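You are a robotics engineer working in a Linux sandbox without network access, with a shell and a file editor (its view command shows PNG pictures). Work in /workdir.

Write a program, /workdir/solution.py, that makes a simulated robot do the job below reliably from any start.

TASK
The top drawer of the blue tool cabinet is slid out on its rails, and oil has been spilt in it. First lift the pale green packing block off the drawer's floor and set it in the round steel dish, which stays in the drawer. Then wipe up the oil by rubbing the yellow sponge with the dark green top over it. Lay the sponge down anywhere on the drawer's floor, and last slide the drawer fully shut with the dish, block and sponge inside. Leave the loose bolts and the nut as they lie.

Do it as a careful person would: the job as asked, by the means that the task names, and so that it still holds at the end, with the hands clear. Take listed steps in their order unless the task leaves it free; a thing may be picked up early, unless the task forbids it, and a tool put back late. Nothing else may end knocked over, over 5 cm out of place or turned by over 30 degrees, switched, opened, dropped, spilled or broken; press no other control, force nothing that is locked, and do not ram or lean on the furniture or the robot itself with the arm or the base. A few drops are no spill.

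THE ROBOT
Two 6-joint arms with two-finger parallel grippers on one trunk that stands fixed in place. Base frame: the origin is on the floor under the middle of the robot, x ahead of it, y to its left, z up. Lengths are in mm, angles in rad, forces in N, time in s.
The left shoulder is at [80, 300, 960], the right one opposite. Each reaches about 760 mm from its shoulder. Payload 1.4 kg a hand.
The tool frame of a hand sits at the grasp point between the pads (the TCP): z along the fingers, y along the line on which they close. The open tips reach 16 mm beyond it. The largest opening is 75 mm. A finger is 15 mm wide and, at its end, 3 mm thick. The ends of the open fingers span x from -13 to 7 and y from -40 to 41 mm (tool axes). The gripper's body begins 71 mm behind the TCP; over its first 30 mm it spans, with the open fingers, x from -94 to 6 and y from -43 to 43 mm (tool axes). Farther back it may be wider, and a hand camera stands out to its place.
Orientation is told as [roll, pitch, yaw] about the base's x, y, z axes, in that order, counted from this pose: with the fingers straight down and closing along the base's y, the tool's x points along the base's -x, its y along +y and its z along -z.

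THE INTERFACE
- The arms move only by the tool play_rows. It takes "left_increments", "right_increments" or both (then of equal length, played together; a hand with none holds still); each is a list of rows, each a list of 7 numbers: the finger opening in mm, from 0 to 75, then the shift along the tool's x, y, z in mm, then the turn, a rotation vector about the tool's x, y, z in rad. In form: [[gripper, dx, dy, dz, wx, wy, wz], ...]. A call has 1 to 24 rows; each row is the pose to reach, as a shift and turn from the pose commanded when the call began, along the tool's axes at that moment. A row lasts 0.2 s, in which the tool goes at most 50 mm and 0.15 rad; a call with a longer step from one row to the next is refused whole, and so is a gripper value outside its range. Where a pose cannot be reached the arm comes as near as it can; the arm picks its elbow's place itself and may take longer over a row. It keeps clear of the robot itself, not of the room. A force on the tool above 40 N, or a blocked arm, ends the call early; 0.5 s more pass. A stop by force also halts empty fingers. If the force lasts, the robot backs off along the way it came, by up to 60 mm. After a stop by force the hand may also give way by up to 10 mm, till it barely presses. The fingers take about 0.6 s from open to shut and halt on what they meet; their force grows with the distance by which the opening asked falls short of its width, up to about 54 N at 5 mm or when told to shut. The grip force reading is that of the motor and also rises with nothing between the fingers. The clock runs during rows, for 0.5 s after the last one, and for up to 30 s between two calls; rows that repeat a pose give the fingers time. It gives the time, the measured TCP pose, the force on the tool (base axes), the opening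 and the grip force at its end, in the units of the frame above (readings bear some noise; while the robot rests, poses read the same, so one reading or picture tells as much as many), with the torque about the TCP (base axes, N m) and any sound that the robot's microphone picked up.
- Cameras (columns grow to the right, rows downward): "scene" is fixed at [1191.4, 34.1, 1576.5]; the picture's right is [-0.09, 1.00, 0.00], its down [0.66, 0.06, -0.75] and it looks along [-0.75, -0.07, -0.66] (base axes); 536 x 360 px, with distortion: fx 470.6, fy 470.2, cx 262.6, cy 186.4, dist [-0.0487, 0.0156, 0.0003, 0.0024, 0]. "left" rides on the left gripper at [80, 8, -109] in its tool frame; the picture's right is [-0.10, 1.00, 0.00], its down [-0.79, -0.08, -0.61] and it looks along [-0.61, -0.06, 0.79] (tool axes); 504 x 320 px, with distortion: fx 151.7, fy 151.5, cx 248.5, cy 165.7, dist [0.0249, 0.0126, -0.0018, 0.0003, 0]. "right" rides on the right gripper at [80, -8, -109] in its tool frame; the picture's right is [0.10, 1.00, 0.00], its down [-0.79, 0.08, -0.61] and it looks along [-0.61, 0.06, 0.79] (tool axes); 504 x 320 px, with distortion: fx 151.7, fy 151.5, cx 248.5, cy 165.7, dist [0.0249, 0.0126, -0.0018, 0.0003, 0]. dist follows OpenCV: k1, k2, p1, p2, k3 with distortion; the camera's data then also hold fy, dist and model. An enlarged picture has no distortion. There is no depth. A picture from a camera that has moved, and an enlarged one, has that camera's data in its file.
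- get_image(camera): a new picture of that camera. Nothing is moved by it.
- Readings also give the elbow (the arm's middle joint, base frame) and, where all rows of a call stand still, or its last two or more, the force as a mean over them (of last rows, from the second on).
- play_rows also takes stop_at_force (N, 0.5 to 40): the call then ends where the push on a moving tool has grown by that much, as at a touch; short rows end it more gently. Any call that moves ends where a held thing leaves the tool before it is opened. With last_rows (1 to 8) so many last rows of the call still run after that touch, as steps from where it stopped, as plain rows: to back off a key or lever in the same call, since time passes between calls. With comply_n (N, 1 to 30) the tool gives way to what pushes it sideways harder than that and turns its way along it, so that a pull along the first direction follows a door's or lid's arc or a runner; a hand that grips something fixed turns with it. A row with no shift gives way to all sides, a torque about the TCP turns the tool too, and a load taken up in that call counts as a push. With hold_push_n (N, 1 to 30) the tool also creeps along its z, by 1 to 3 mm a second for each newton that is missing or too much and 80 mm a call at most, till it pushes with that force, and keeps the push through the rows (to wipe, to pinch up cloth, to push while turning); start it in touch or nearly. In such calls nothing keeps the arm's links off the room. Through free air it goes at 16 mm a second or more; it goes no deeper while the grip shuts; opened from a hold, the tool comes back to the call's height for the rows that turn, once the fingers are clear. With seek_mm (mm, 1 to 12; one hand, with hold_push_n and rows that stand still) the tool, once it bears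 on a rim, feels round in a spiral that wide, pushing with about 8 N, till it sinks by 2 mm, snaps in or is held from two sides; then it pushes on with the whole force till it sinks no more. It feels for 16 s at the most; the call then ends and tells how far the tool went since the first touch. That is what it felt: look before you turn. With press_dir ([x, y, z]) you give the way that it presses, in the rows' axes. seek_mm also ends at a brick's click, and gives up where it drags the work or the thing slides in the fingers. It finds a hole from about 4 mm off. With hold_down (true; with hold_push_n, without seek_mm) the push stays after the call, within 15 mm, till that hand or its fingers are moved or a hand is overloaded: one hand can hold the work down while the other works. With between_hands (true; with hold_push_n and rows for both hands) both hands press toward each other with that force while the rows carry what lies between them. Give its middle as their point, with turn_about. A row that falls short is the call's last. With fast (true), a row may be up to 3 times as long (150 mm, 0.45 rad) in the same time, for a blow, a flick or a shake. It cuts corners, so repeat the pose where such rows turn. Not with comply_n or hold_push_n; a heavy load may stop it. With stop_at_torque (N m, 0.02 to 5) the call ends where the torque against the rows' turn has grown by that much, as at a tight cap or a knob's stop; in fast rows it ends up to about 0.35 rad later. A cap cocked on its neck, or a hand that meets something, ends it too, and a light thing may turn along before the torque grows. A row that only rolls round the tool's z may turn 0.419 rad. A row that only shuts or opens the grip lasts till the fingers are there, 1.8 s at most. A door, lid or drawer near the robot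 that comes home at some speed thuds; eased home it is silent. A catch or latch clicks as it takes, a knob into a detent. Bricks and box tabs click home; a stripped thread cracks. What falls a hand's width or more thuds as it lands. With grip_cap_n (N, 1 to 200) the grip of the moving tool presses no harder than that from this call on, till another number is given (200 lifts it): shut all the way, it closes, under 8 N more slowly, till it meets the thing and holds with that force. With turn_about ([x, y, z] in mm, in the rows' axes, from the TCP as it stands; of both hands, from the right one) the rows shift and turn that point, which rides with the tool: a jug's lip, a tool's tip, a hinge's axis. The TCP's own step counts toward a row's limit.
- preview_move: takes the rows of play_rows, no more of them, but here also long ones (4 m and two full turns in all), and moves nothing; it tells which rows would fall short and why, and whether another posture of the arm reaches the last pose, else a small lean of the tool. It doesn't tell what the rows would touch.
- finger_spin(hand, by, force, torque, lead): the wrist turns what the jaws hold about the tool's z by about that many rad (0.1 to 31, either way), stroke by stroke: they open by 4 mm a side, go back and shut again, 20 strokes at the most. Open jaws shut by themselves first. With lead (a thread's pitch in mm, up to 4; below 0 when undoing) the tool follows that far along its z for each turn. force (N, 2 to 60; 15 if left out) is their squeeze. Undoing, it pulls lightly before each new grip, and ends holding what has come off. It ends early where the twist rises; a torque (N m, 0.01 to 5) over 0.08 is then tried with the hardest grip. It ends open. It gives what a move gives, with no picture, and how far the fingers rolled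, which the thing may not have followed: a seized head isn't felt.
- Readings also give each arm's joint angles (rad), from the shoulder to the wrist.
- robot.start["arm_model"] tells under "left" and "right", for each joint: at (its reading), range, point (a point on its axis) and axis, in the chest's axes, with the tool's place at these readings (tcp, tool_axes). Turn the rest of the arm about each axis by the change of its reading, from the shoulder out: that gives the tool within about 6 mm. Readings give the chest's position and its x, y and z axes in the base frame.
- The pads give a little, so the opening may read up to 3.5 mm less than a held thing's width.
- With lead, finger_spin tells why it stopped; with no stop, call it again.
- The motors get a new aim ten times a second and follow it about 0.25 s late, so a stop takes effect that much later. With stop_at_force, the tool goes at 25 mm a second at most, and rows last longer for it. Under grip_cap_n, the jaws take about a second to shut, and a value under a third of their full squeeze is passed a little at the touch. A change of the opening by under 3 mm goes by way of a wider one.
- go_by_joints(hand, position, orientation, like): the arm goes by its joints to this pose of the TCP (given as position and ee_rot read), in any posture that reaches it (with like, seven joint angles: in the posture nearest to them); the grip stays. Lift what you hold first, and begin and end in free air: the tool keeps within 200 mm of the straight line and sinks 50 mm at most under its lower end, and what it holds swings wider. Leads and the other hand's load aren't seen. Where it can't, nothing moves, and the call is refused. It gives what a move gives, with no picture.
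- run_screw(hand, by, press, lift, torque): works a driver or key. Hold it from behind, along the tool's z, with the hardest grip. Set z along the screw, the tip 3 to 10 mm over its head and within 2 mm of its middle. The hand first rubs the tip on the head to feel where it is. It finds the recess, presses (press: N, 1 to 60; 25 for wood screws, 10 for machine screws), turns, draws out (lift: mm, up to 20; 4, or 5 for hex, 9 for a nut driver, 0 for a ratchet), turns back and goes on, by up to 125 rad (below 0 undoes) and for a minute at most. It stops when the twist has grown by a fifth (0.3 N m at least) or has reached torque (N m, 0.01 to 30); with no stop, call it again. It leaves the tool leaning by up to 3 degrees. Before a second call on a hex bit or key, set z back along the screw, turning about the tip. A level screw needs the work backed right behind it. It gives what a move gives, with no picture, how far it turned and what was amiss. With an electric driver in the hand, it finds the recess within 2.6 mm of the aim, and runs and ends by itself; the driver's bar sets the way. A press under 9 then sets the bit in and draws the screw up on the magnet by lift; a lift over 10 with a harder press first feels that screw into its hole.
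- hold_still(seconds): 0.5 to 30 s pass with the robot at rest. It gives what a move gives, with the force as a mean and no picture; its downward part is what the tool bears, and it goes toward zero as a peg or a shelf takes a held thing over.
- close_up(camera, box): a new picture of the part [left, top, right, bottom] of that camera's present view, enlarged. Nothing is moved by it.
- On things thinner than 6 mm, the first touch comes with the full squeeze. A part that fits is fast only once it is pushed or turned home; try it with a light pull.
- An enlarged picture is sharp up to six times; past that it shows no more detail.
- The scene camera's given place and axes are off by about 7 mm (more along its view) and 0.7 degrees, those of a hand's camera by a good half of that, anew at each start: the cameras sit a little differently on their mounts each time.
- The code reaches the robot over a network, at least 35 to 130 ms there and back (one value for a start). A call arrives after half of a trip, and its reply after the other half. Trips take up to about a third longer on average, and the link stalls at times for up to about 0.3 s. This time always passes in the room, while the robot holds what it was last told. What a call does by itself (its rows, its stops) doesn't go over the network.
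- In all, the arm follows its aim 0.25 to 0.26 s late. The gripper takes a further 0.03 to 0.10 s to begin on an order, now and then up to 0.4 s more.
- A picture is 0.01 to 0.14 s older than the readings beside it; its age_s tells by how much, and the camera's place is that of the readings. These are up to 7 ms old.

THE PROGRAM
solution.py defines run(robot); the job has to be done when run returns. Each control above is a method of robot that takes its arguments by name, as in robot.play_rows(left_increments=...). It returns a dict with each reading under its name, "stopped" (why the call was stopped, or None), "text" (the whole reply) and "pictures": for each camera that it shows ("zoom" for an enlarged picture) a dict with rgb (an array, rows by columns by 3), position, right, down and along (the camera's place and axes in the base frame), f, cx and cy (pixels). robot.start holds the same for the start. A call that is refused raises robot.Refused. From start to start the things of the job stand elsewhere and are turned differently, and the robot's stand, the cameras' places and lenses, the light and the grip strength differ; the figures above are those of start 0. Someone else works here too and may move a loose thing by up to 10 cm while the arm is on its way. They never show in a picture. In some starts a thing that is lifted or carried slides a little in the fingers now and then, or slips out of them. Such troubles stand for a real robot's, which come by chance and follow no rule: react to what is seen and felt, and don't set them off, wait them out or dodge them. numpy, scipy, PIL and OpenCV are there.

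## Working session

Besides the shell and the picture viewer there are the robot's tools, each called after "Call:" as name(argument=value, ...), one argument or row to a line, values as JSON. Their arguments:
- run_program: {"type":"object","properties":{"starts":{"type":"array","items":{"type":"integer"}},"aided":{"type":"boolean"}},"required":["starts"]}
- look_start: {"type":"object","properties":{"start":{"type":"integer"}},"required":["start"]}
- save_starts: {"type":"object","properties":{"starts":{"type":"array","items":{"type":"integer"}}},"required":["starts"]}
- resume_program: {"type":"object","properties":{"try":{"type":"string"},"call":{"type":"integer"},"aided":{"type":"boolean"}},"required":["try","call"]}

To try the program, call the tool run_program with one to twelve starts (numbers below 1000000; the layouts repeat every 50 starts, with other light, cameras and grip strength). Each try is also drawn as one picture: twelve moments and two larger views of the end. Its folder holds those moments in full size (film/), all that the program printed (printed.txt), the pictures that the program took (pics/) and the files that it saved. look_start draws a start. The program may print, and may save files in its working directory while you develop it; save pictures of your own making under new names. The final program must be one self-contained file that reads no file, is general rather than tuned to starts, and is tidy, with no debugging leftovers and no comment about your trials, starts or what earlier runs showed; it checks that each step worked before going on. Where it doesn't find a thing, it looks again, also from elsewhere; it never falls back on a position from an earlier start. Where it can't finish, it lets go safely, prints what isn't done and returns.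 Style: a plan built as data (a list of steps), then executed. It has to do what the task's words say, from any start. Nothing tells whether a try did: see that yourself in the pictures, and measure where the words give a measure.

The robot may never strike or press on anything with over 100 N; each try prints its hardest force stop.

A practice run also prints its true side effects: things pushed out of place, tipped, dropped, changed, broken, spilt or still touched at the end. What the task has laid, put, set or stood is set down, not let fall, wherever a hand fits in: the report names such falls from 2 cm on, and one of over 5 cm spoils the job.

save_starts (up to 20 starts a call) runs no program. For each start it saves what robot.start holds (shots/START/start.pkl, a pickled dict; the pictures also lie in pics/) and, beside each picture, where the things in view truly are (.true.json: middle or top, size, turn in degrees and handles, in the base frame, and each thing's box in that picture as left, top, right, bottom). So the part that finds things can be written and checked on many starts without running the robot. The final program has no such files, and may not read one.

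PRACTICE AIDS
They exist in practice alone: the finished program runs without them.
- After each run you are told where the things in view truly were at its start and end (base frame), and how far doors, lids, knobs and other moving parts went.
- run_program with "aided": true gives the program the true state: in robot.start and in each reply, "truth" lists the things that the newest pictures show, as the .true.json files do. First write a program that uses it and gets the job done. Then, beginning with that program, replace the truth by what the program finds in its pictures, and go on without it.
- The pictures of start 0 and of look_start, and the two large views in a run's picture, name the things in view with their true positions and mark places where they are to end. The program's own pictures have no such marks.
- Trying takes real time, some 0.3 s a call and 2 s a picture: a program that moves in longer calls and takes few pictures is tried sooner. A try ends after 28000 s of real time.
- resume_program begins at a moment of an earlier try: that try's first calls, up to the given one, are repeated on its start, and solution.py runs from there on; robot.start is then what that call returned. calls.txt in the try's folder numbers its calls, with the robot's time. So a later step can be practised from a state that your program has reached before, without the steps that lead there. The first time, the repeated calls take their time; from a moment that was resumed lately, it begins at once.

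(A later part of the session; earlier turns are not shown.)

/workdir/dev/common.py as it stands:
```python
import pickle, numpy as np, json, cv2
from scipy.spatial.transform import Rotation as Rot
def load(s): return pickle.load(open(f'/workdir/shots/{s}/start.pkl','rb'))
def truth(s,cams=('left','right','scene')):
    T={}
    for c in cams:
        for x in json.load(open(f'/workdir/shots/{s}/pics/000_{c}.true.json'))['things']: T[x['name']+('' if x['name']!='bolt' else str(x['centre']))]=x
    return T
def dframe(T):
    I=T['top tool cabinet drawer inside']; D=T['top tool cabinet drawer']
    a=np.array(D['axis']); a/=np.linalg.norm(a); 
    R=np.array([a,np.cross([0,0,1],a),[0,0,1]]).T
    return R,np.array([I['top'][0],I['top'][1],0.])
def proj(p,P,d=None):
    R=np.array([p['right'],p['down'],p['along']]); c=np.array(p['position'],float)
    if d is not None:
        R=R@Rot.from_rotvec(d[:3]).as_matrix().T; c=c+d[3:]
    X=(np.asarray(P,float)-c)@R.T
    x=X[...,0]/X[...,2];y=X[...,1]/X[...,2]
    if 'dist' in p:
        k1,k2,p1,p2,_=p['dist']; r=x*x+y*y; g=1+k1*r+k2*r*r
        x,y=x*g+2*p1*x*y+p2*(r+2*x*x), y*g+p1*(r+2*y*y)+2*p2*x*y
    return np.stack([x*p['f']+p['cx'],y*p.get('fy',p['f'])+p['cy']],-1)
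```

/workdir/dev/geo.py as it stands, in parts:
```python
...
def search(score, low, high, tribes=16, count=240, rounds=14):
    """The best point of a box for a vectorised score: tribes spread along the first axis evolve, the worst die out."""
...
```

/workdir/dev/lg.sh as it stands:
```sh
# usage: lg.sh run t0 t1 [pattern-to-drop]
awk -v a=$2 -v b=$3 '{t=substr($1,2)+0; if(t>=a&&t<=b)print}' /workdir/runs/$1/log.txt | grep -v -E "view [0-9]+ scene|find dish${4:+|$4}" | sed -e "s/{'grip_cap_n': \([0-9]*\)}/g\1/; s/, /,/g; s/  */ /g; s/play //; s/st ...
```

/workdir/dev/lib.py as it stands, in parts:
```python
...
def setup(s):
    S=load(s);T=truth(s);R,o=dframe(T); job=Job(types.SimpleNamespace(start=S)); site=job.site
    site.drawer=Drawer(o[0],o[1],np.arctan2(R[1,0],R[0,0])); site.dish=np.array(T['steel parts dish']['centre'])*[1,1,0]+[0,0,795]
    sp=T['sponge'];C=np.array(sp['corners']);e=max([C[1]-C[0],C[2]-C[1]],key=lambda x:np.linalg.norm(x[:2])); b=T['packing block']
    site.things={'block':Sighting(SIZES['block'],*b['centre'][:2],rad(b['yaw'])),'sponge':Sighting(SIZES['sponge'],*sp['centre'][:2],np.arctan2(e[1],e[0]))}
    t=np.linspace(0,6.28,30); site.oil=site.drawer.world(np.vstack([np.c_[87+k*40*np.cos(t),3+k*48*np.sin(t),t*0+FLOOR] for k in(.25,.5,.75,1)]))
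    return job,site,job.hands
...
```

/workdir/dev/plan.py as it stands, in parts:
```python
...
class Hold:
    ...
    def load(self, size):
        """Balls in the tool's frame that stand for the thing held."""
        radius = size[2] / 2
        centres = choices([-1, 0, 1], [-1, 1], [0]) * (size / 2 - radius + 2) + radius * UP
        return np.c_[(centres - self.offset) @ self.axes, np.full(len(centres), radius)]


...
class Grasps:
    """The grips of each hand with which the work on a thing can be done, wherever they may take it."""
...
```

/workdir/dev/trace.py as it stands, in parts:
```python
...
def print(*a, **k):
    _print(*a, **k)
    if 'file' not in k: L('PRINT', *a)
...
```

```bash
cd /workdir; python - <<'E'
import pickle,numpy as np
for s in (62,78):
    m=pickle.load(open(f'runs/043_start{s}/moves.pkl','rb'))
    k=[i for i,x in enumerate(m) if 'out of reach' in x['text']]
    print(s,len(m),k[:12]); 
    for i in k[:2]: print([l for l in m[i]['text'].split('\n') if l.startswith('left') and not 'force' in l and not 'moment' in l])
import glob,collections
c=collections.Counter()
for p in glob.glob('runs/04[13]_*/moves.pkl')+glob.glob('runs/033_*/moves.pkl'):
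    for x in pickle.load(open(p,'rb')):
        for l in x['text'].split('\n'):
            if 'out of reach' in l:
                import re; c[p.split('/')[1],re.sub(r'[\d.]+ (mm|rad)|row \d+|rows [\d\-, to]+','',l[l.index('('):])[:90]]+=1
for k,v in sorted(c.items()): print(k,v)
E
cat > dev/z10.py <<'E'
from lib import *
job,site,H=setup(12); print(H[0].kin.limits.round(2), H[0].kin.base, H[0].kin.tcp, H[0].kin.offset, H[0].kin.upper,H[0].kin.fore,H[0].kin.link,H[0].kin.crook)
for s in (35,26,12):
    job,site,H=setup(s); import tracemalloc; tracemalloc.start(); t=time.time(); g=Grasps(H,site,'block'); print(tracemalloc.get_traced_memory()[1]/1e6,time.time()-t); tracemalloc.stop()
E
cd dev; python z10.py
```

```text
62 312 [197, 198, 199, 200, 201, 202, 203, 204, 205, 206, 207, 208]
['left_position: [293.4, 164.4, 918.9]', 'left_ee_rot: [0.066, -1.241, 0.024]', 'left_width: 0.0', 'left_joint angles: [1.026, -0.442, 0.0, 2.836, -0.157, 2.592, 0.567]', 'left_elbow: [11.8, 379.0, 1198.9]', "left hand out of reach, approached as far as the arm can: row 14 (row 14: the arm would meet the robot's body; short by 10.0 mm and 0.035 rad)", "left joints allow a turn about the tool's z of: [2.793, -1.222]"]
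['left_position: [293.4, 164.4, 918.8]', 'left_ee_rot: [0.066, -1.241, 0.024]', 'left_width: 0.0', 'left_joint angles: [1.026, -0.442, 0.0, 2.836, -0.157, 2.592, 0.567]', 'left_elbow: [11.8, 379.0, 1198.9]', "left hand out of reach, approached as far as the arm can: row 1 (row 1: the arm would meet the robot's body; short by 4.0 mm and 0.017 rad)", "left joints allow a turn about the tool's z of: [2.793, -1.222]"]
78 310 [33, 34, 35, 195, 196, 197, 198, 199, 200, 201, 202, 203]
['left_position: [492.8, 205.4, 880.4]', 'left_ee_rot: [-0.353, -0.337, -1.148]', 'left_width: 0.0', 'left_joint angles: [0.127, 1.012, 0.0, 0.737, 1.539, 1.11, -1.115]', 'left_elbow: [302.2, 268.9, 1100.0]', 'left hand out of reach, approached as far as the arm can: row 5 (row 5: joint 4 at its end (1 is at the shoulder); short by 7.0 mm and 0.0 rad)', "left joints allow a turn about the tool's z of: [0.873, 0.0]"]
['left_position: [492.5, 205.5, 886.4]', 'left_ee_rot: [-0.338, -0.34, -1.154]', 'left_width: 0.0', 'left_joint angles: [0.129, 0.99, 0.0, 0.75, 1.534, 1.114, -1.115]', 'left_elbow: [299.1, 269.0, 1104.9]', 'left hand out of reach, approached as far as the arm can: row 2 (row 2: joint 4 at its end (1 is at the shoulder); short by 7.0 mm and 0.0 rad)', "left joints allow a turn about the tool's z of: [0.873, 0.0]"]
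('033_start10', '(: joint 4 at its end (1 is at the shoulder); short by  and )') 3
('033_start26', '(: joint 4 at its end (1 is at the shoulder); short by  and )') 3
('041_start18', "(: the arm can't take that pose from this posture; short by  and )") 1
('041_start29', '(: joint 4 at its end (1 is at the shoulder); short by  and )') 21
('043_start53', "(: the arm can't take that pose from this posture; short by  and )") 1
('043_start62', "(: the arm would meet the robot's body; short by  and )") 108
('043_start77', "(: the arm can't take that pose from this posture; short by  and )") 1
('043_start78', '(: joint 4 at its end (1 is at the shoulder); short by  and )') 3
('043_start78', "(: the arm would meet the robot's body; short by  and )") 108
('043_start84', "(: the arm can't take that pose from this posture; short by  and )") 1
('043_start87', '(: joint 4 at its end (1 is at the shoulder); short by  and )') 3
('043_start87', "(: the arm can't take that pose from this posture; short by  and )") 8
[[-3.02  2.58]
 [-1.54  2.06]
 [ 0.03  3.05]
 [-1.54  1.54]
 [-1.54  1.54]
 [-2.06  2.06]] [ 60.  300.  959.9] [ 39.17772686  -0.01959461 167.52368115] 20.0 264.00638249860555 252.3000198176766 73.97562563392295 0.23982240241913677
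945.971669 8.759652853012085
946.236007 9.030041217803955
946.593967 9.087492227554321
```

```bash
cd /workdir; o(){ grep -E "oil [0-9]|PRINT|plan_|\] hold|\] drag|pinch|route|heard|find sponge|view [0-9]+ (left|right)" runs/$1/log.txt | awk -v a=$2 -v b=$3 '{t=substr($1,2)+0; if(t>=a&&t<=b)print}' | sed 's/, /,/g; s/  */ /g; s/Trying to [^:]*//; s/\[\[.*\]\]$//' | uniq | cut -c1-110; }; echo 90; o 043_start90 120 520 | head -70
```

```text
90
[149] plan_block_place 0.5s [32,-194,33] tilt 28 roll 0 ease 15.0
[153] view 13 right
[175] find sponge ([131,227,0],-1,'')
[175] find sponge ([131,227,0],0,'')
[175] oil 2259 ([43,-68],[153,50]) 
[175] hold 0.0s right [2,0,23] tilt 32 roll 0 ease -119.7
[175] route 1.5s 
[175] drag 5.2s right [0,-2,35] tilt 51 roll -1 ease 15.0
[193] view 16 right
[193] find sponge ([127,223,0],-2,'')
[200] view 17 right
[200] find sponge ([133,228,0],-2,'')
[227] find sponge ([128,164,0],-2,'^')
[227] oil 2435 ([41,-70],[155,50]) 
[227] drag 5.5s right [-3,-11,68] tilt 33 roll -5 ease 15.0
[242] view 19 right
[242] find sponge ([113,170,0],-2,'^')
[246] view 20 right
[246] find sponge ([127,164,0],-2,'^')
[271] find sponge ([128,119,0],-2,'')
[271] oil 2648 ([39,-76],[155,52]) 
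[271] route 0.0s 
[271] drag 5.2s right [2,0,35] tilt 51 roll -2 ease 13.9
[287] view 22 right
[287] find sponge ([142,108,0],-3,'')
[293] view 23 right
[293] find sponge ([129,119,0],-3,'')
[326] find sponge ([76,20,0],4,'')
[326] route 0.0s 
[326] drag 5.6s right [9,-3,37] tilt 39 roll 5 ease 15.0
[338] view 25 right
[338] find sponge ([75,19,0],1,'')
[343] view 26 right
[343] find sponge ([76,21,0],1,'')
[375] find sponge ([57,-13,0],3,'')
[375] route 0.0s 
[375] drag 4.8s left [-15,3,36] tilt 33 roll 0 ease 15.0
[389] view 28 left
[389] find sponge ([73,-7,0],2,'^')
[389] PRINT : the sponge no longer lies as it did
[399] find sponge ([69,-9,0],4,'')
[399] plan_survey 0.5s [61,-38,92] tilt 21 roll -8 ease 45.0
[404] view 30 left
[412] oil 1761 ([-13,-48],[127,56]) 
[412] plan_survey 0.5s [61,-38,92] tilt 21 roll -8 ease 45.0
[416] view 31 left
[424] oil 1770 ([-13,-48],[127,56]) 
[424] hold 0.0s left [23,1,28] tilt 38 roll 7 ease -213.0
[424] route 0.2s 
[424] drag 5.1s right [7,-14,39] tilt 20 roll -7 ease 15.0
[439] view 32 right
[439] find sponge ([68,6,0],3,'^')
[439] PRINT : the sponge no longer lies as it did
[448] find sponge ([70,-9,0],4,'')
[448] plan_survey 0.5s [61,-38,92] tilt 21 roll -8 ease 45.0
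[454] view 34 left
[462] oil 1766 ([-13,-48],[127,56]) 
[462] plan_survey 0.4s [61,-38,92] tilt 21 roll -8 ease 45.0
[466] view 35 left
[473] oil 1818 ([-9,-48],[129,56]) 
[473] hold 0.0s right [-22,-1,28] tilt 33 roll 7 ease -73.9
[473] route 0.5s 
[473] drag 5.5s left [-14,-1,36] tilt 34 roll 1 ease 15.0
[490] view 36 left
[490] find sponge ([74,1,0],2,'^')
[490] PRINT : the sponge no longer lies as it did
[500] find sponge ([81,-5,0],5,'')
[500] plan_survey 0.5s [68,-37,91] tilt 22 roll -7 ease 45.0
[506] view 38 left
[513] oil 1818 ([37,-44],[141,62]) 
```

View /workdir/runs/043_start90/film.png

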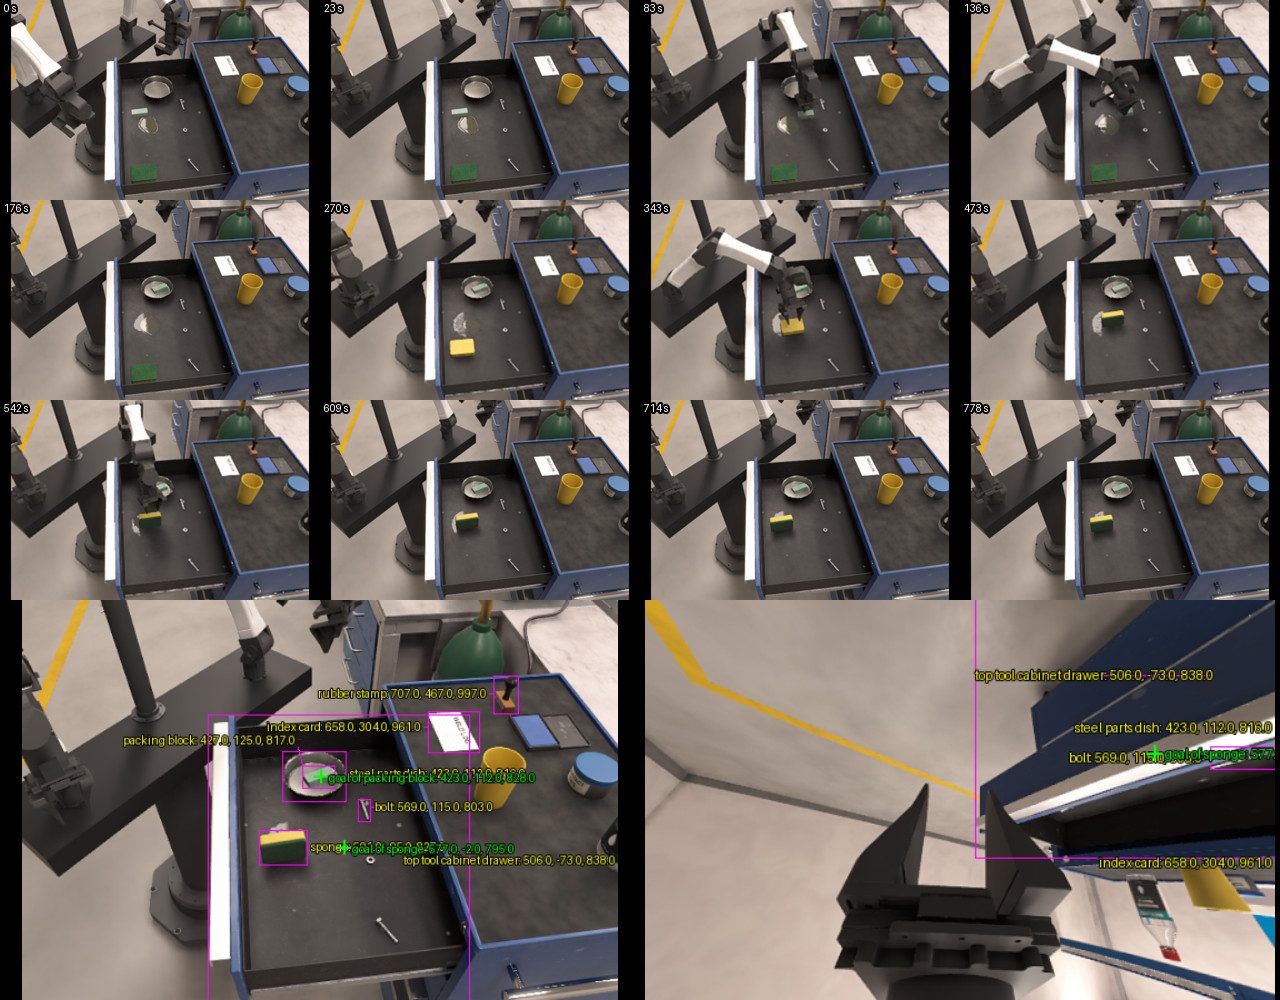

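```bash
cd /workdir; cat > dev/dr.py <<'E'
import re,glob,sys,ast,numpy as np
name=sys.argv[1]
for pat in sys.argv[2:]:
  for p in sorted(glob.glob(f'/workdir/runs/{pat}*/log.txt')):
    Ls=open(p).read().split('\n'); last=None
    for i,l in enumerate(Ls):
        if '] drag ' not in l: continue
        # which thing: next find
        nx=[x for x in Ls[i:i+60] if re.search(r'find (block|sponge)',x)]
        if not nx or name not in nx[0]: continue
        prev=[x for x in Ls[:i] if f'find {name} (' in x][-1]
        j=i+2
        while j<len(Ls) and 'slid' not in Ls[j] and 'PRINT' not in Ls[j]: j+=1
        if j>=len(Ls) or 'PRINT' in Ls[j]: continue
        push=[x for x in Ls[i:j] if ' push ' in x]
        aft=[x for x in Ls[j:] if f'find {name}' in x][:1]
        def P(x): r=ast.literal_eval(x[x.index(name)+len(name):].strip()); return r and f"{r[0][0]},{r[0][1]} {r[1]}{r[2]}"
        pos=[ast.literal_eval(re.search(r'push +(\[[^\]]*\])',x).group(1)) for x in push]
        F=[ast.literal_eval(re.search(r'F (\[[^\]]*\])',x).group(1)) for x in push]
        k=next((k for k in range(1,len(pos)) if np.hypot(*np.subtract(pos[k],pos[k-1])[:2])>8),1)-1
        print(p.split('/')[3][1:].replace('_start','/'),l.split()[0],re.sub(r'.*s (l|r)\w+ | ease.*|ilt |oll ',r'\1',l).replace(', ',','),'|',P(prev),'->',aft and P(aft[0]),'| hand',','.join(map(str,np.subtract(pos[-1],pos[k])[:2])),'z',' '.join(str(q[2]) for q in pos[k:][:9]),'Fz',int(np.median([f[2] for f in F[k:]])))
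E
python dev/dr.py sponge 033 041 043
```

```text
33/0 [172] r[-11,-2,36] t38 r1 | 59,139 56-0.0 -> 76,29 55-0.0 | hand 11,-109 z 42 38 38 38 38 38 37 38 38 Fz 5
33/0 [246] r[3,17,38] t45 r8 | 76,29 55-0.0 -> 6,92 56-0.0 | hand -66,62 z 41 40 39 39 39 39 Fz 6
33/0 [345] r[7,14,35] t44 r-0 | 11,40 45-0.0 -> 36,82 44-0.0 | hand 0,53 z 43 42 41 41 39 Fz 5
33/0 [394] r[-4,17,36] t44 r2 | 36,82 44-0.0 -> 33,95 14-0.0 | hand -26,14 z 43 41 42 Fz 5
33/0 [434] r[-15,13,35] t49 r2 | 33,95 14-0.0 -> 30,105 -16-0.0 | hand -18,9 z 43 41 Fz 4
33/0 [478] r[-21,0,36] t45 r-1 | 30,105 -16-0.0 -> 31,91 -21-0.0 | hand -20,-1 z 41 40 39 Fz 5
33/0 [522] r[-1,-7,40] t43 r17 | 31,91 -21-0.0 -> 4,39 -23-0.0 | hand 13,6 z 43 40 39 38 39 39 39 40 39 Fz 5
33/0 [581] r[-1,-12,36] t42 r-1 | 4,39 -23-0.0 -> 27,-77 -24-0.0 | hand -1,-97 z 38 39 38 37 37 37 37 Fz 6
33/0 [636] l[-11,-13,38] t18 r-2 | 27,-77 -24-0.0 -> -5,-113 -26-0.0 | hand -32,-28 z 33 33 32 30 30 Fz 6
33/10 [198] l[-12,4,36] t52 r7 | 75,233 47-0.0 -> 94,148 50-0.0 | hand -5,-55 z 38 38 37 35 33 Fz 4
33/10 [256] r[-12,10,40] t21 r9 | 94,148 50-0.0 -> 41,125 57-0.0 | hand -57,-27 z 47 45 45 44 45 Fz 5
33/39 [135] r[-7,-3,36] t42 r0 | 121,203 12-0.0 -> 100,93 10-0.0 | hand -36,-95 z 38 39 38 37 35 35 35 34 Fz 5
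33/39 [189] r[-10,-7,37] t32 r3 | 100,93 10-0.0 -> 80,-3 12-0.0 | hand -39,-86 z 37 36 36 35 35 35 35 Fz 6
33/39 [255] l[-11,-3,38] t36 r5 | 80,-3 12-0.0 -> 29,-109 11-0.0 | hand -51,-67 z 34 34 33 33 32 31 30 30 Fz 6
33/39 [309] l[-15,1,36] t20 r-0 | 29,-109 11-0.0 -> -65,-115 1-0.0 | hand -95,1 z 34 33 33 33 33 32 Fz 6
41/18 [182] r[-5,0,36] t52 r6 | 47,166 82 -> 104,66 84 | hand 33,-69 z 48 47 46 44 43 42 Fz 5
41/43 [206] r[-6,2,37] t52 r9 | 33,153 79 -> 95,56 85 | hand 40,-80 z 32 31 30 29 28 28 Fz 4
43/54 [259] r[-9,8,36] t52 r7 | 74,114 80 -> 89,10 86 | hand -3,-79 z 29 28 25 24 24 24 24 Fz 5
43/54 [321] r[11,13,41] t39 r-11 | 89,10 86 -> 63,32 84 | hand -27,27 z 34 34 33 Fz 6
43/54 [371] r[-3,0,39] t48 r14 | 63,32 84 -> 79,3 72 | hand -1,-5 z 42 37 34 33 33 Fz 4
43/54 [411] l[-4,5,38] t53 r13 | 79,3 72 -> 40,-130 75 | hand -42,-91 z 40 40 37 37 36 35 34 Fz 5
43/57 [176] r[-9,-5,36] t44 r4 | 107,165 -4 -> 88,50 -2 | hand -36,-84 z 38 39 39 38 39 38 Fz 4
43/57 [231] l[-12,-4,36] t38 r-1 | 88,50 -2 -> 24,-57 -8 | hand -64,-68 z 33 32 31 31 31 30 Fz 5
43/62 [214] r[-19,2,39] t24 r-5 | 36,238 -63 -> 85,168 -60 | hand 35,-71 z 44 44 43 42 42 42 Fz 5
43/78 [153] r[-21,-2,40] t15 r-14 | 38,229 -81 -> 111,153 -83 | hand 57,-80 z 46 45 45 44 44 44 44 Fz 5
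43/84 [313] r[-16,5,35] t0 r0 | 56,229 -64 -> 51,136 -63 | hand -3,-86 z 39 40 40 41 41 Fz 6
43/90 [175] r[0,-2,35] t51 r-1 | 131,227 0 -> 128,164 -2^ | hand -7,-80 z 42 41 40 40 30 Fz 4
43/90 [227] r[-3,-11,68] t33 r-5 | 128,164 -2^ -> 128,119 -2 | hand -3,-35 z 75 71 65 Fz 5
43/90 [271] r[2,0,35] t51 r-2 | 128,119 -2 -> 76,20 4 | hand -60,-67 z 40 40 41 40 40 40 Fz 5
43/90 [326] r[9,-3,37] t39 r5 | 76,20 4 -> 57,-13 3 | hand -8,-64 z 47 44 43 42 41 41 42 20 Fz 5
```

```bash
cd /workdir; cat > dev/ov.sh <<'E'
grep -E "oil [0-9]|PRINT|plan_|\] hold|\] drag|pinch|route|heard|stopped|find ${4:-sponge}" /workdir/runs/$1/log.txt | awk -v a=$2 -v b=$3 '{t=substr($1,2)+0; if(t>=a&&t<=b)print}' | sed "s/, /,/g; s/  */ /g; s/Trying to [^:]*//; s/ \[\[.*\]\]$//; s/the \(left\|right\) arm stopped: stopped in row//; s/the commanded.*//; s/ [0-9.]*s / /; s/,'')/)/; s/,0\],/] /" | uniq | cut -c1-130
E
sh dev/ov.sh 043_start87 100 520 | head -60
```

```text
[119] plan_block_place [34,-168,31] tilt 3 roll 0 ease 15.0
[141] find sponge ([133,250] 54)
[141] find sponge ([134,250] 54)
[141] oil 2105 ([35,-56],[135,62])
[141] pinch right [18,9,40] tilt 44 roll -29 ease 6.1
[154] find sponge ([128,259] 60)
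[161] find sponge ([139,254] 60)
[166] find sponge ([136,249] 61)
[170] find sponge ([135,250] 60)
[206] play r 11 push [164,263,112] err [35,-19,-19] w 0.0 F [-6,-2,-5]  11 (right hand): the arm was blocked; 
[215] play r 12 push [179,253,115] err [28,-22,-30] w 0.0 F [-8,-4,-10]  4 (right hand): the arm was blocked; 
[221] play r 16 push [184,253,116] err [30,14,-18] w 0.0 F [-4,-3,-9]  10 (right hand): the force on the tool passed its limit at 
[229] play r 12 push [184,255,150] err [-11,7,-10] w 0.0 F [-5,3,2]  3 (right hand): the force on the tool passed its limit at 40 
[245] play r 6 {'grip_cap_n': 200} [141,226,132] err [-22,-2,20] w 69.4 F [4,0,2] heard: thud 
[254] find sponge ([135,249] 55)
[254] oil 2374 ([27,-56],[135,70])
[254] pinch right [17,7,40] tilt 44 roll -29 ease 4.5
[263] find sponge ([126,248] 61)
[270] find sponge ([144,248] 61)
[275] find sponge ([137,254] 62)
[280] find sponge ([138,249] 61)
[315] plan_aside [40,152,40] tilt 44 roll -29 ease 4.7
[350] find sponge ([135,250] 55)
[350] oil 2747 ([17,-56],[135,76])
[350] pinch right [20,8,40] tilt 43 roll -29 ease 5.9
[359] find sponge ([125,248] 60)
[367] find sponge ([143,249] 60)
[372] find sponge ([136,251] 60)
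[404] play r 10 push [153,258,105] err [33,-14,-16] w 0.0 F [-4,-3,-2]  10 (right hand): the arm was blocked; 
[416] play r 15 push [170,252,124] err [32,-20,-24] w 0.0 F [-2,-3,-6]  12 (right hand): the arm was blocked; 
[422] play r 15 push [181,246,120] err [35,10,-17] w 0.0 F [1,-3,-9]  14 (right hand): the force on the tool passed its limit at 4
[428] play r 17 push [183,249,119] err [22,11,-21] w 0.0 F [4,-1,-8]  10 (right hand): the force on the tool passed its limit at 4
[436] play r 14 push [177,250,185] err [-5,29,29] w 0.0 F [-9,-4,-7]  11 (right hand): the force on the tool passed its limit at 4
[442] plan_aside [44,152,40] tilt 43 roll -29 ease 5.6
[480] find sponge ([-22,176] 68)
[480] oil 2929 ([13,-56],[135,80])
[480] hold left [15,1,28] tilt 38 roll 7 ease -375.0
[480] route 0.3s
[480] drag right [-2,12,40] tilt 60 roll 29 ease 5.2
[498] find sponge ([3,163] 66)
[504] find sponge ([-33,157] -31)
[504] PRINT : the sponge no longer lies as it did
[514] find sponge ([-23,175] 69)
[514] oil 2959 ([13,-56],[135,80])
[514] hold left [23,1,28] tilt 38 roll 7 ease -352.8
[514] route 0.3s
[514] drag right [-9,4,39] tilt 55 roll 20 ease 9.0
```

View /workdir/runs/043_start87/film.png

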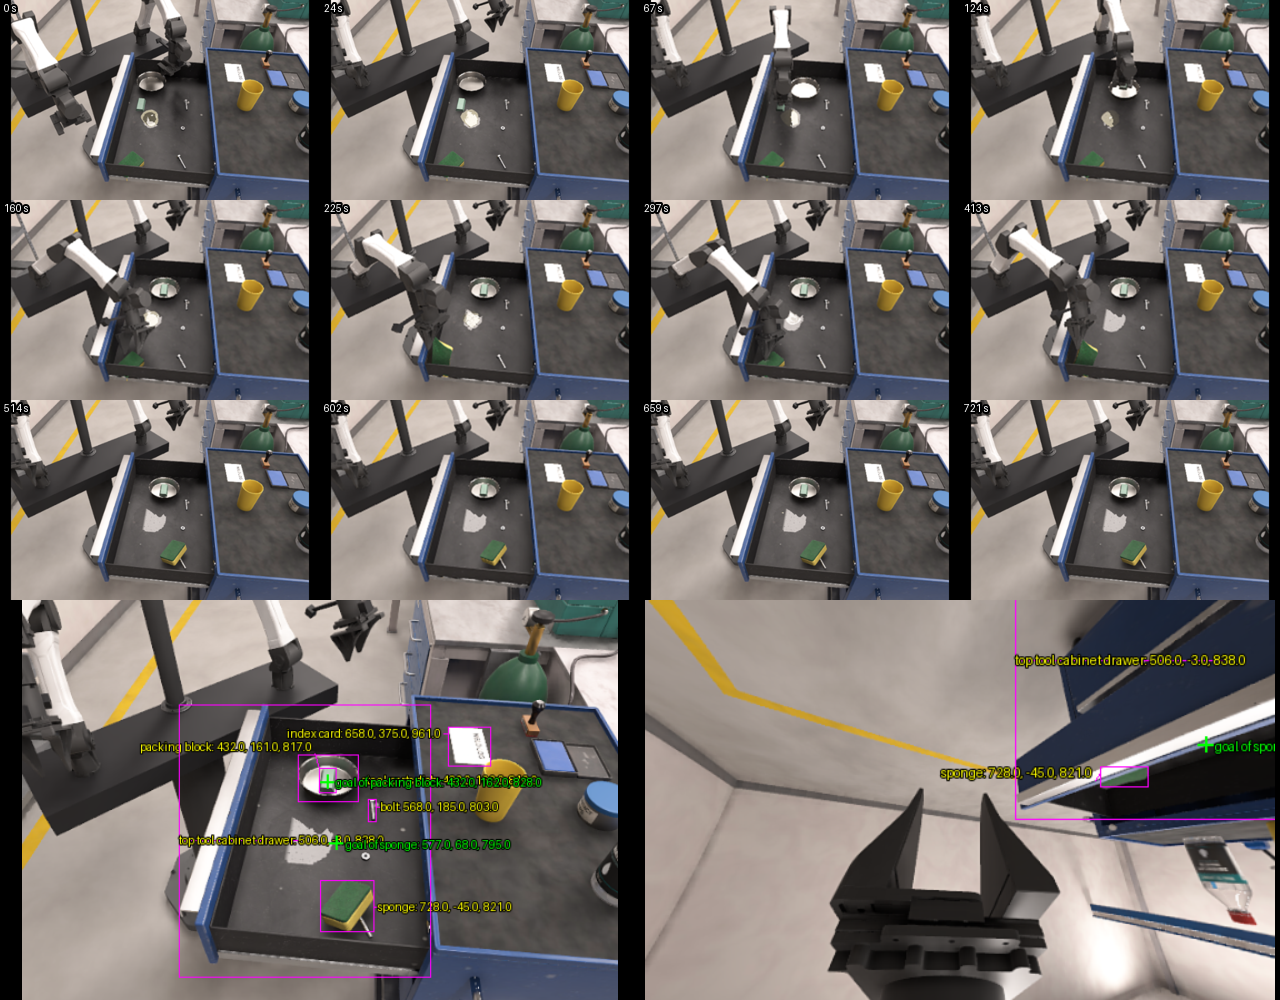

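```bash
cd /workdir; grep -E "PRINT|plan_|\] hold|\] drag|heard|find block|grip_cap_n': 20\}" runs/043_start77/log.txt | sed "s/, /,/g; s/  */ /g; s/Trying to [^:]*//; s/the left arm stopped: stopped in row//; s/the commanded.*//; s/ [0-9.]*s / /; s/,'')/)/; s/,0\],/] /; s/{'grip_cap_n': 20}//; s/find block//; s/play . 6//" | uniq | cut -c1-100 | tr '\n' ' ' | sed 's/\[[0-9]*\] \(hold\|drag\)/\n&/g' | cut -c1-700
```

```text
[22]  ([152,-73] -27) [22]  ([151,-73] -28) 
[22] hold left [-6,0,18] tilt 26 roll 0 ease -57.4 
[22] drag right [-5,10,34] tilt 35 roll 18 ease 5.0 [49]  ([144,-90] -29) [55]  ([147,-73] -28) [57]  ([150,-72] -28) [95]  ([105,-1] -29) 
[95] hold left [2,0,17] tilt 0 roll 0 ease -51.0 
[95] drag right [5,0,34] tilt 28 roll 11 ease 15.0 [120]  ([109,-4] -30) [124]  ([100,3] -30) [128]  ([106,-7] -29) [131]  ([108,-1] -31) [172]  ([48,131] -31) 
[172] hold left [2,0,18] tilt 20 roll 0 ease 15.0 [190]  ([30,125] -33) [196]  ([50,129] -34) [199]  ([48,131] -34) [210]   [46,129,25] err [-2,-1,0] w 38.2 F [-5,4,4]  [222]   [47,127,25] err [-2,-3,0] w 37.8 F [-4,3,7]  [236]   [51,130,23] err [3,-1,0] w 38.6 F [3,-3,7]  [241] plan_block_place [83,-206,45] tilt 39 roll -13 ease 14.9 [245] PRINT :  15 (left hand): the held thing left the tool;  [269]  ([5,15] 12) 
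[269] hold left [-4,0,18] tilt 34 roll 0 ease 15.0 [287]  ([7,19] 11) [289]  ([4,16] 10) [301]   [6,15,27] err [-1,0,0] w 38.6 F [-2,2,7]  [305] plan_block_place [77,-210,37] tilt 42 roll -2 ease 15.0 [307] PRINT :  7 (left hand): the held thing left the tool;  [323]  ([10,-25] 22) 
[323] hold left [-4,0,18] tilt 34 roll 0 ease 15.0 [341]  ([10,-27] 20) [346]  ([11,-26] 20) [354] PRINT : the fingers didn't get down beside the block [367]  ([11,-25] 25) 
[367] hold left [-6,0,17] tilt 43 roll 0 ease 15.0 [386]  ([11,-22] 19) [390]  ([6,-31] 22) [393]  ([16,-23] 20) [396]  ([10,-26] 21) [405] PRINT : the fingers didn't get down beside the block [418]  ([11,-25] 25) 
[418] hold left [-4,0,18] tilt 34 roll 0 ease 15.0 [437]  ([12,-24] 20) [443]  ([6,-27] 19) [445]  ([15,-25] 20) [449]  ([13,-23] 20) [458] PRINT : the fingers didn't get down beside the block [471]  ([12,-25] 24) 
[471] hold left [6,0,17] tilt 43 roll 0 ease 15.0 [490]  ([14,-20] 20) [494]  ([4,-31] 24) [497]  ([16,-21] 19) [501]  ([12,-27] 22) [510] PRINT : the fingers didn't get down beside the block [523]  ([9,-25] 24) 
[523] hold left [-5,0,18] tilt 37 roll 0 ease 15.0 [541]  ([16,-22] 19) [548]  ([9,-25] 19) [557] PRINT : the fingers didn't get down beside the block [571]  ([9,-25] 24) 
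[571] hold left [-11,0,18] tilt 29 roll 0 ease 10.1 [589]  ([7,-25] 20) [592]  ([7,-29] 20) [595]  ([8,-23] 20) [605]   [13,-23,27] err [-7,-1,0] w 38.6 F [-2,2,4]  [610] PRINT : the block is slipping [627]  ([-6,-30] 23) [627] PRINT Not done: set the packing block in the dish; wipe up the oil and lay the sponge down; sl 
```

View /workdir/runs/043_start77/film.png

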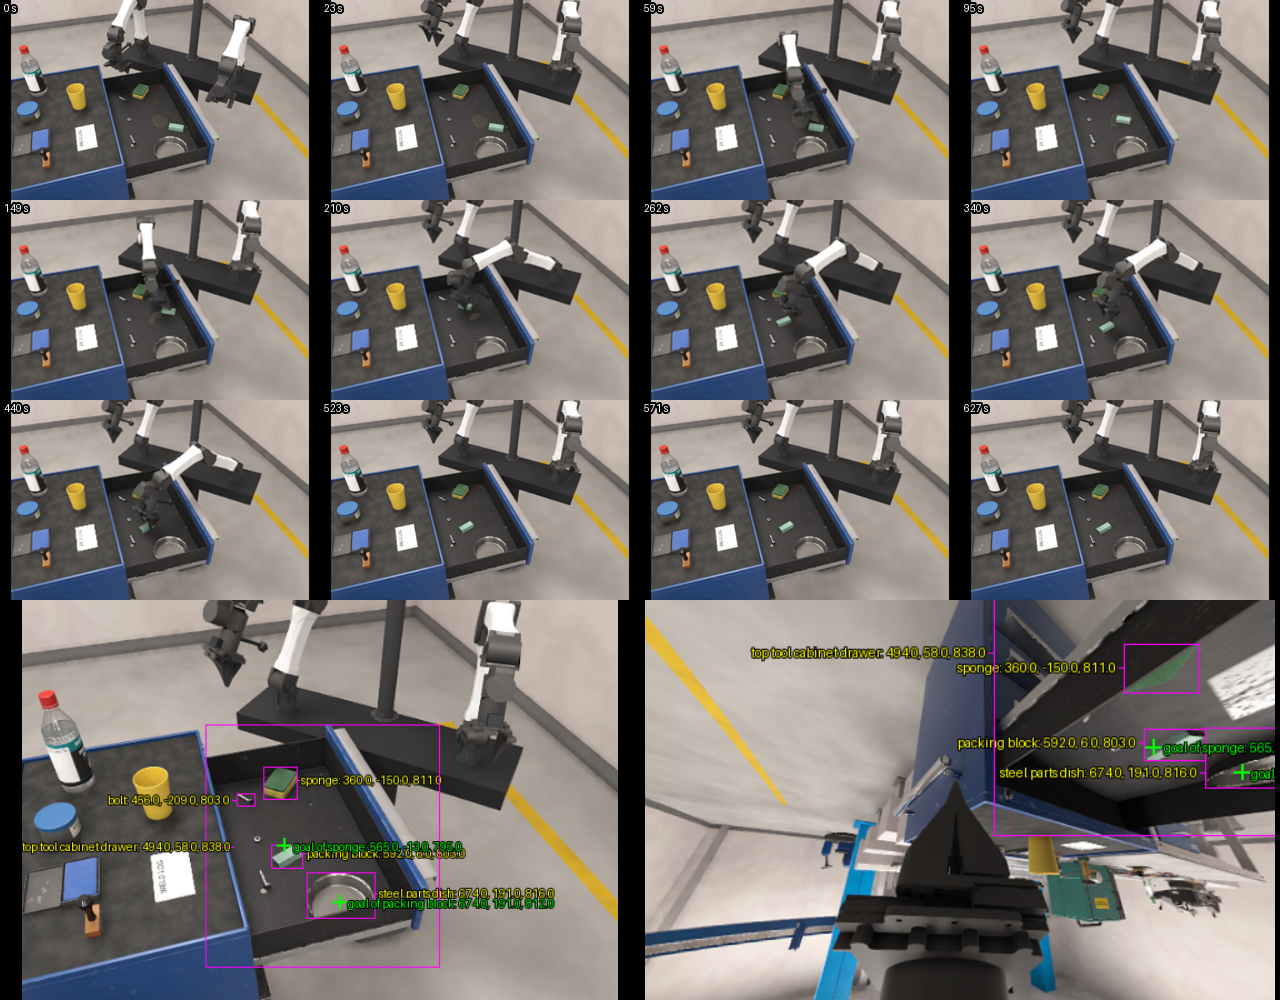

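```bash
cd /workdir; f(){ sh dev/lg.sh $1 $2 $3 "register|view|find|slid|oil" | sed 's/the \(right\|left\) arm stopped: //; s/ (\(right\|left\) hand): the//; s/ push/p/; s/ err / e/; s/ w / w/; s/ F / F/' | tr '\n' ';' | sed 's/; *\[/ ;[/g'; echo; echo; }; f 043_start77 230 246; f 043_start77 293 308;  f 043_start77 347 354; f 043_start77 598 610; f 043_start77 22 24;  f 043_start77 57 86; grep -A1 "\] drag\|route" runs/043_start77/log.txt | grep -E "route|goals"; grep -E "register|mount" runs/043_start77/log.txt | awk '{printf "%s %s %s%s%s; ", $1,$3,$(NF-2),$(NF-1),$NF}' | cut -c1-600
```

```text
[230] l 1 [48,129,24] e[-2,-1,1] w53.4 F[-3,2,8]  ;[230] l 1 [48,131,24] e[-2,1,1] w53.4 F[2,-1,7]  ;[232] l 7p [48,130,24] e[0,-1,0] w53.4 F[-4,2,7]  ;[236] l 6 g20 [51,130,23] e[3,-1,0] w38.6 F[3,-3,7]  ;[238] l 4 [76,127,24] e[25,-3,-25] w38.2 F[-3,3,3]  ;[239] l 6 [60,127,28] e[9,-2,-20] w38.2 F[-7,7,-2]  ;[241] l 4 [53,129,42] e[2,0,-6] w38.2 F[-4,3,-3]  ;[241] plan_block_place 0.4s [83,-206,45] tilt 39 roll -13 ease 14.9 ;[245] l 29 [37,-12,112] e[-46,195,23] w26.8 F[-11,7,-3] row 15 held thing left the tool;  ;[245] PRINT Trying to set the packing block in the dish: row 15 held thing left the tool; ;

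[293] l 2 [7,17,29] e[-2,1,7] w54.2 F[4,-2,6]  ;[294] l 2 [8,15,28] e[-2,-1,6] w54.2 F[1,0,6]  ;[295] l 2 [8,15,27] e[-2,-1,5] w54.2 F[-1,0,9]  ;[296] l 2 [8,15,27] e[-2,-1,4] w54.2 F[-9,6,8]  ;[298] l 7p [8,15,27] e[0,0,0] w54.2 F[-5,3,7]  ;[301] l 6 g20 [6,15,27] e[-1,0,0] w38.6 F[-2,2,7]  ;[302] l 4 [16,17,28] e[9,2,-24] w38.4 F[-9,7,1]  ;[304] l 4 [11,16,39] e[5,1,-14] w38.4 F[-4,4,-2]  ;[305] l 3 [10,17,40] e[3,2,-13] w38.4 F[3,-3,-4]  ;[305] plan_block_place 0.5s [77,-210,37] tilt 42 roll -2 ease 15.0 ;[307] l 19 [21,-45,47] e[-55,165,-34] w26.8 F[0,1,1] row 7 held thing left the tool;  ;[307] PRINT Trying to set the packing block in the dish: row 7 held thing left the tool; ;

[347] l 4 [13,-24,31] e[-1,0,5] w54.2 F[3,-2,1]  ;[348] l 2 [13,-24,28] e[-1,0,6] w54.2 F[-4,2,1]  ;[350] l 2 [12,-24,28] e[-2,0,6] w54.2 F[-12,7,2]  ;[350] l 2 [12,-24,28] e[-2,0,6] w54.2 F[4,-2,6]  ;[352] l 2 [12,-24,27] e[-2,0,5] w54.2 F[2,-2,7]  ;[352] l 2 [12,-24,27] e[-2,0,5] w54.2 F[2,-2,8]  ;[354] l 7p [12,-24,27] e[0,0,0] w54.2 F[1,-2,8]  ;[354] PRINT Trying to set the packing block in the dish: the fingers didn't get down beside the block;

[598] l 2 [20,-21,28] e[0,0,5] w54.2 F[11,-6,4]  ;[599] l 2 [20,-22,27] e[0,-1,4] w54.2 F[2,-1,4]  ;[600] l 1 [20,-21,26] e[0,0,4] w54.2 F[-9,4,4]  ;[602] l 7p [20,-21,26] e[0,0,0] w54.2 F[0,1,6]  ;[605] l 6 g20 [13,-23,27] e[-7,-1,0] w38.6 F[-2,2,4]  ;[607] l 4 [20,-21,29] e[6,1,-23] w37.8 F[-3,1,0]  ;[609] l 4 [19,-21,38] e[5,1,-14] w36.8 F[-10,6,-3]  ;[610] l 3 [14,-22,50] e[1,1,-1] w35.8 F[14,-8,0]  ;[610] PRINT Trying to set the packing block in the dish: the block is slipping;

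[22] r 12 [-58,442,235] e[-2,-1,0] w74.6 F[0,0,0]  ;[22] mount right [-1.4,2.1,-1.2] ;[22] grasps block 9.2s 90 ;[22] hold 0.1s left [-6,0,18] tilt 26 roll 0 ease -57.4 ;[22] route 2.3s [[151,-73],[121,-93],[91,-93],[31,-63],[11,-43],[-9,-3],[-9,17]] ;[22] drag 5.6s right [-5,10,34] tilt 35 roll 18 ease 5.0 ;[22] goals [[122,-82],[92,-82],[32,-52],[12,-32],[-5,0]];

[57] r 1 [151,-63,54] e[0,0,2] w44.6 F[-7,-3,-3]  ;[59] r 6 g200 [152,-64,58] e[0,-1,3] w0.0 F[-3,-1,-2]  ;[60] r 4 [152,-66,54] e[0,-3,15] w0.0 F[-5,-4,2]  ;[62] r 4 [151,-62,37] e[0,0,-2] w0.0 F[3,3,1]  ;[64] r 7p [151,-68,33] e[0,-6,-4] w0.0 F[-8,-5,4]  ;[66] r 6p [151,-72,33] e[1,-4,-1] w0.0 F[-5,-3,4]  ;[67] r 5p [140,-82,32] e[7,-3,0] w0.0 F[-8,-3,5]  ;[69] r 5p [126,-84,32] e[4,-2,0] w0.0 F[3,4,6]  ;[70] r 5p [108,-80,32] e[3,3,0] w0.0 F[4,4,5]  ;[72] r 5p [92,-74,32] e[0,8,0] w0.0 F[9,8,5]  ;[73] r 2p [92,-73,31] e[0,9,0] w0.0 F[3,2,6]  ;[74] r 3p [92,-72,31] e[0,11,0] w0.0 F[3,3,6]  ;[75] r 3p [92,-72,31] e[1,11,0] w0.0 F[1,2,8]  ;[76] r 3p [92,-72,31] e[1,10,0] w0.0 F[0,0,7]  ;[78] r 3p [93,-72,31] e[1,10,0] w0.0 F[3,1,8]  ;[80] r 10 [105,-34,31] e[-2,-7,0] w0.0 F[5,3,6]  ;[81] r 2 [106,-29,31] e[1,5,-9] w0.0 F[1,1,5]  ;[82] r 2 [108,-24,32] e[1,5,-9] w0.0 F[0,-2,4]  ;[83] r 2 [108,-21,33] e[1,4,-9] w0.0 F[-4,-3,3]  ;[84] r 2 [109,-16,34] e[0,5,-9] w0.0 F[1,0,1]  ;[86] r 8 [102,12,45] e[4,12,-21] w0.0 F[6,4,-1] ;

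[22] route 2.3s [[151, -73], [121, -93], [91, -93], [31, -63], [11, -43], [-9, -3], [-9, 17]]
[22]   goals [[122, -82], [92, -82], [32, -52], [12, -32], [-5, 0]]
[95] route 3.0s [[105, -1], [145, 29], [145, 59], [115, 79], [45, 109]]
[95]   goals [[149, 26], [149, 56], [119, 76], [49, 106]]
[12] left [2.8,-0.2,2.1]; [22] right [-1.4,2.1,-1.2]; [49] right [16.9,7.4,0.0]; [55] right [19.6,4.4,0.0]; [57] right [20.1,3.2,0.0]; [120] right [18.3,8.2,0.0]; [124] right [18.5,1.7,0.0]; [128] right [20.4,4.9,0.0]; [131] right [19.0,5.9,0.0]; [190] left [17.2,-8.0,0.0]; [196] left [17.3,-5.1,0.0]; [199] left [17.1,-5.3,0.0]; [287] left [13.1,-6.8,0.0]; [289] left [13.0,-8.1,0.0]; [341] left [13.9,-7.2,0.0]; [346] left [13.9,-6.0,0.0]; [386] left [11.7,-8.1,0.0]; [390] left [19.8,-7.9,0.0]; [393] left [16.2,-6.9,0.0]; [396] left [16.9,-7.0,0.0]; [437] left [15.8,-6.6,0.0]; [443] left [21.6,
```

```bash
cd /workdir; for t in $(grep "play.*blocked" runs/043_start54/log.txt | sed 's/^\[\([0-9]*\)\].*/\1/'); do sh dev/lg.sh 043_start54 $((t-16)) $((t+3)) "view|slid|oil" | cut -c1-110; echo; done; sh dev/ov.sh 043_start54 0 600 xx | grep -v "drag\|route"
```

```text
[171] l 2 [7,-142,41] err [3,-1,-5] w 53.8 F [5,-4,0] 
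[171] find block ([1,-141,0],46,'')
[171] register left [1.4,2.0,0.0] [1.0,-2.1,0.0]
[173] l 3 [8,-138,38] err [4,2,11] w 53.8 F [-2,-2,2] 
[174] l 4 [7,-137,36] err [3,4,13] w 53.8 F [-4,-4,4] 
[175] l 3 [4,-133,32] err [0,8,8] w 53.8 F [-8,-4,5] 
[176] l 3 [5,-134,29] err [2,6,5] w 53.8 F [-10,-5,5] 
[177] l 2 [5,-134,28] err [1,6,4] w 53.8 F [-7,-6,6] 
[178] l 2 [4,-134,26] err [0,6,2] w 53.8 F [-7,-8,5] 
[180] l 7 push [4,-134,26] err [0,0,0] w 53.8 F [-7,-6,5] 
[184] l 6 g20 [4,-134,24] err [0,-1,-1] w 28.6 F [-6,-7,6] 
[186] l 6 g200 [4,-134,25] err [0,0,0] w 54.4 F [-5,-7,6] 
[187] l 3 [5,-138,14] err [2,2,-14] w 54.6 F [0,-1,1] the left arm stopped: row 3 (left hand): the arm was blo
[187] PRINT Trying to set the packing block in the dish: the left arm stopped: row 3 (left hand): the arm was 
[188] l 2 [8,-141,14] err [2,-4,-10] w 54.4 F [6,0,-3] 
[189] l 2 [8,-142,21] err [0,-1,-2] w 54.4 F [-1,-1,-2] 

[491] l 6 [84,-208,121] err [2,-5,-4] w 0.0 F [1,-8,-7] 
[493] l 6 [38,-209,138] err [-5,-7,14] w 0.0 F [-3,-3,-5] 
[495] l 6 [-19,-203,159] err [-17,0,34] w 0.0 F [-5,3,-1] 
[497] l 7 [-61,-194,151] err [-2,9,26] w 0.0 F [-7,1,5] 
[499] l 10 [-80,-192,149] err [-9,10,24] w 0.0 F [-8,1,8] 
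[502] l 10 [-97,-192,147] err [-7,10,22] w 0.0 F [-9,1,11] 
[504] l 9 [-114,-192,146] err [-7,10,21] w 0.0 F [-6,0,14] 
[507] l 9 [-138,-191,151] err [-14,11,26] w 0.0 F [0,-1,1] heard: click the left arm stopped: row 9 (left hand
[509] l 8 [-136,-193,183] err [2,-2,-18] w 0.0 F [-1,0,-2] 
[510] l 3 [-137,-191,198] err [1,0,-2] w 0.0 F [-1,0,-3] 

[24] oil 1373 ([49,-48],[131,34]) []
[24] hold left [13,0,18] tilt 37 roll 0 ease -27.2
[97] oil 1452 ([45,-54],[131,34]) []
[97] hold left [8,0,20] tilt 32 roll 0 ease -16.0
[146] oil 1465 ([43,-54],[131,34]) []
[146] hold left [0,0,20] tilt 29 roll 0 ease 15.0
[187] play l 3 [5,-138,14] err [2,2,-14] w 54.6 F [0,-1,1]  3 (left hand): the arm was blocked (hand on something outside); 
[187] PRINT :  3 (left hand): the arm was blocked (hand on something outside); 
[198] oil 1468 ([43,-54],[131,34]) []
[198] hold left [5,0,18] tilt 37 roll 0 ease 15.0
[231] plan_block_place [105,-226,32] tilt 37 roll -1 ease 15.0
[259] oil 1468 ([43,-54],[131,34]) []
[468] oil 0 0 []
[468] plan_push [268,-202,125] tilt 54 roll -5 ease 19.9
[507] play l 9 [-138,-191,151] err [-14,11,26] w 0.0 F [0,-1,1] heard: click  9 (left hand): the arm was blocked (hand on somethin
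[507] PRINT :  9 (left hand): the arm was blocked (hand on something outside); 
[514] plan_push [-84,-188,125] tilt 54 roll -2 ease 20.0
[535] PRINT The job is done.
```

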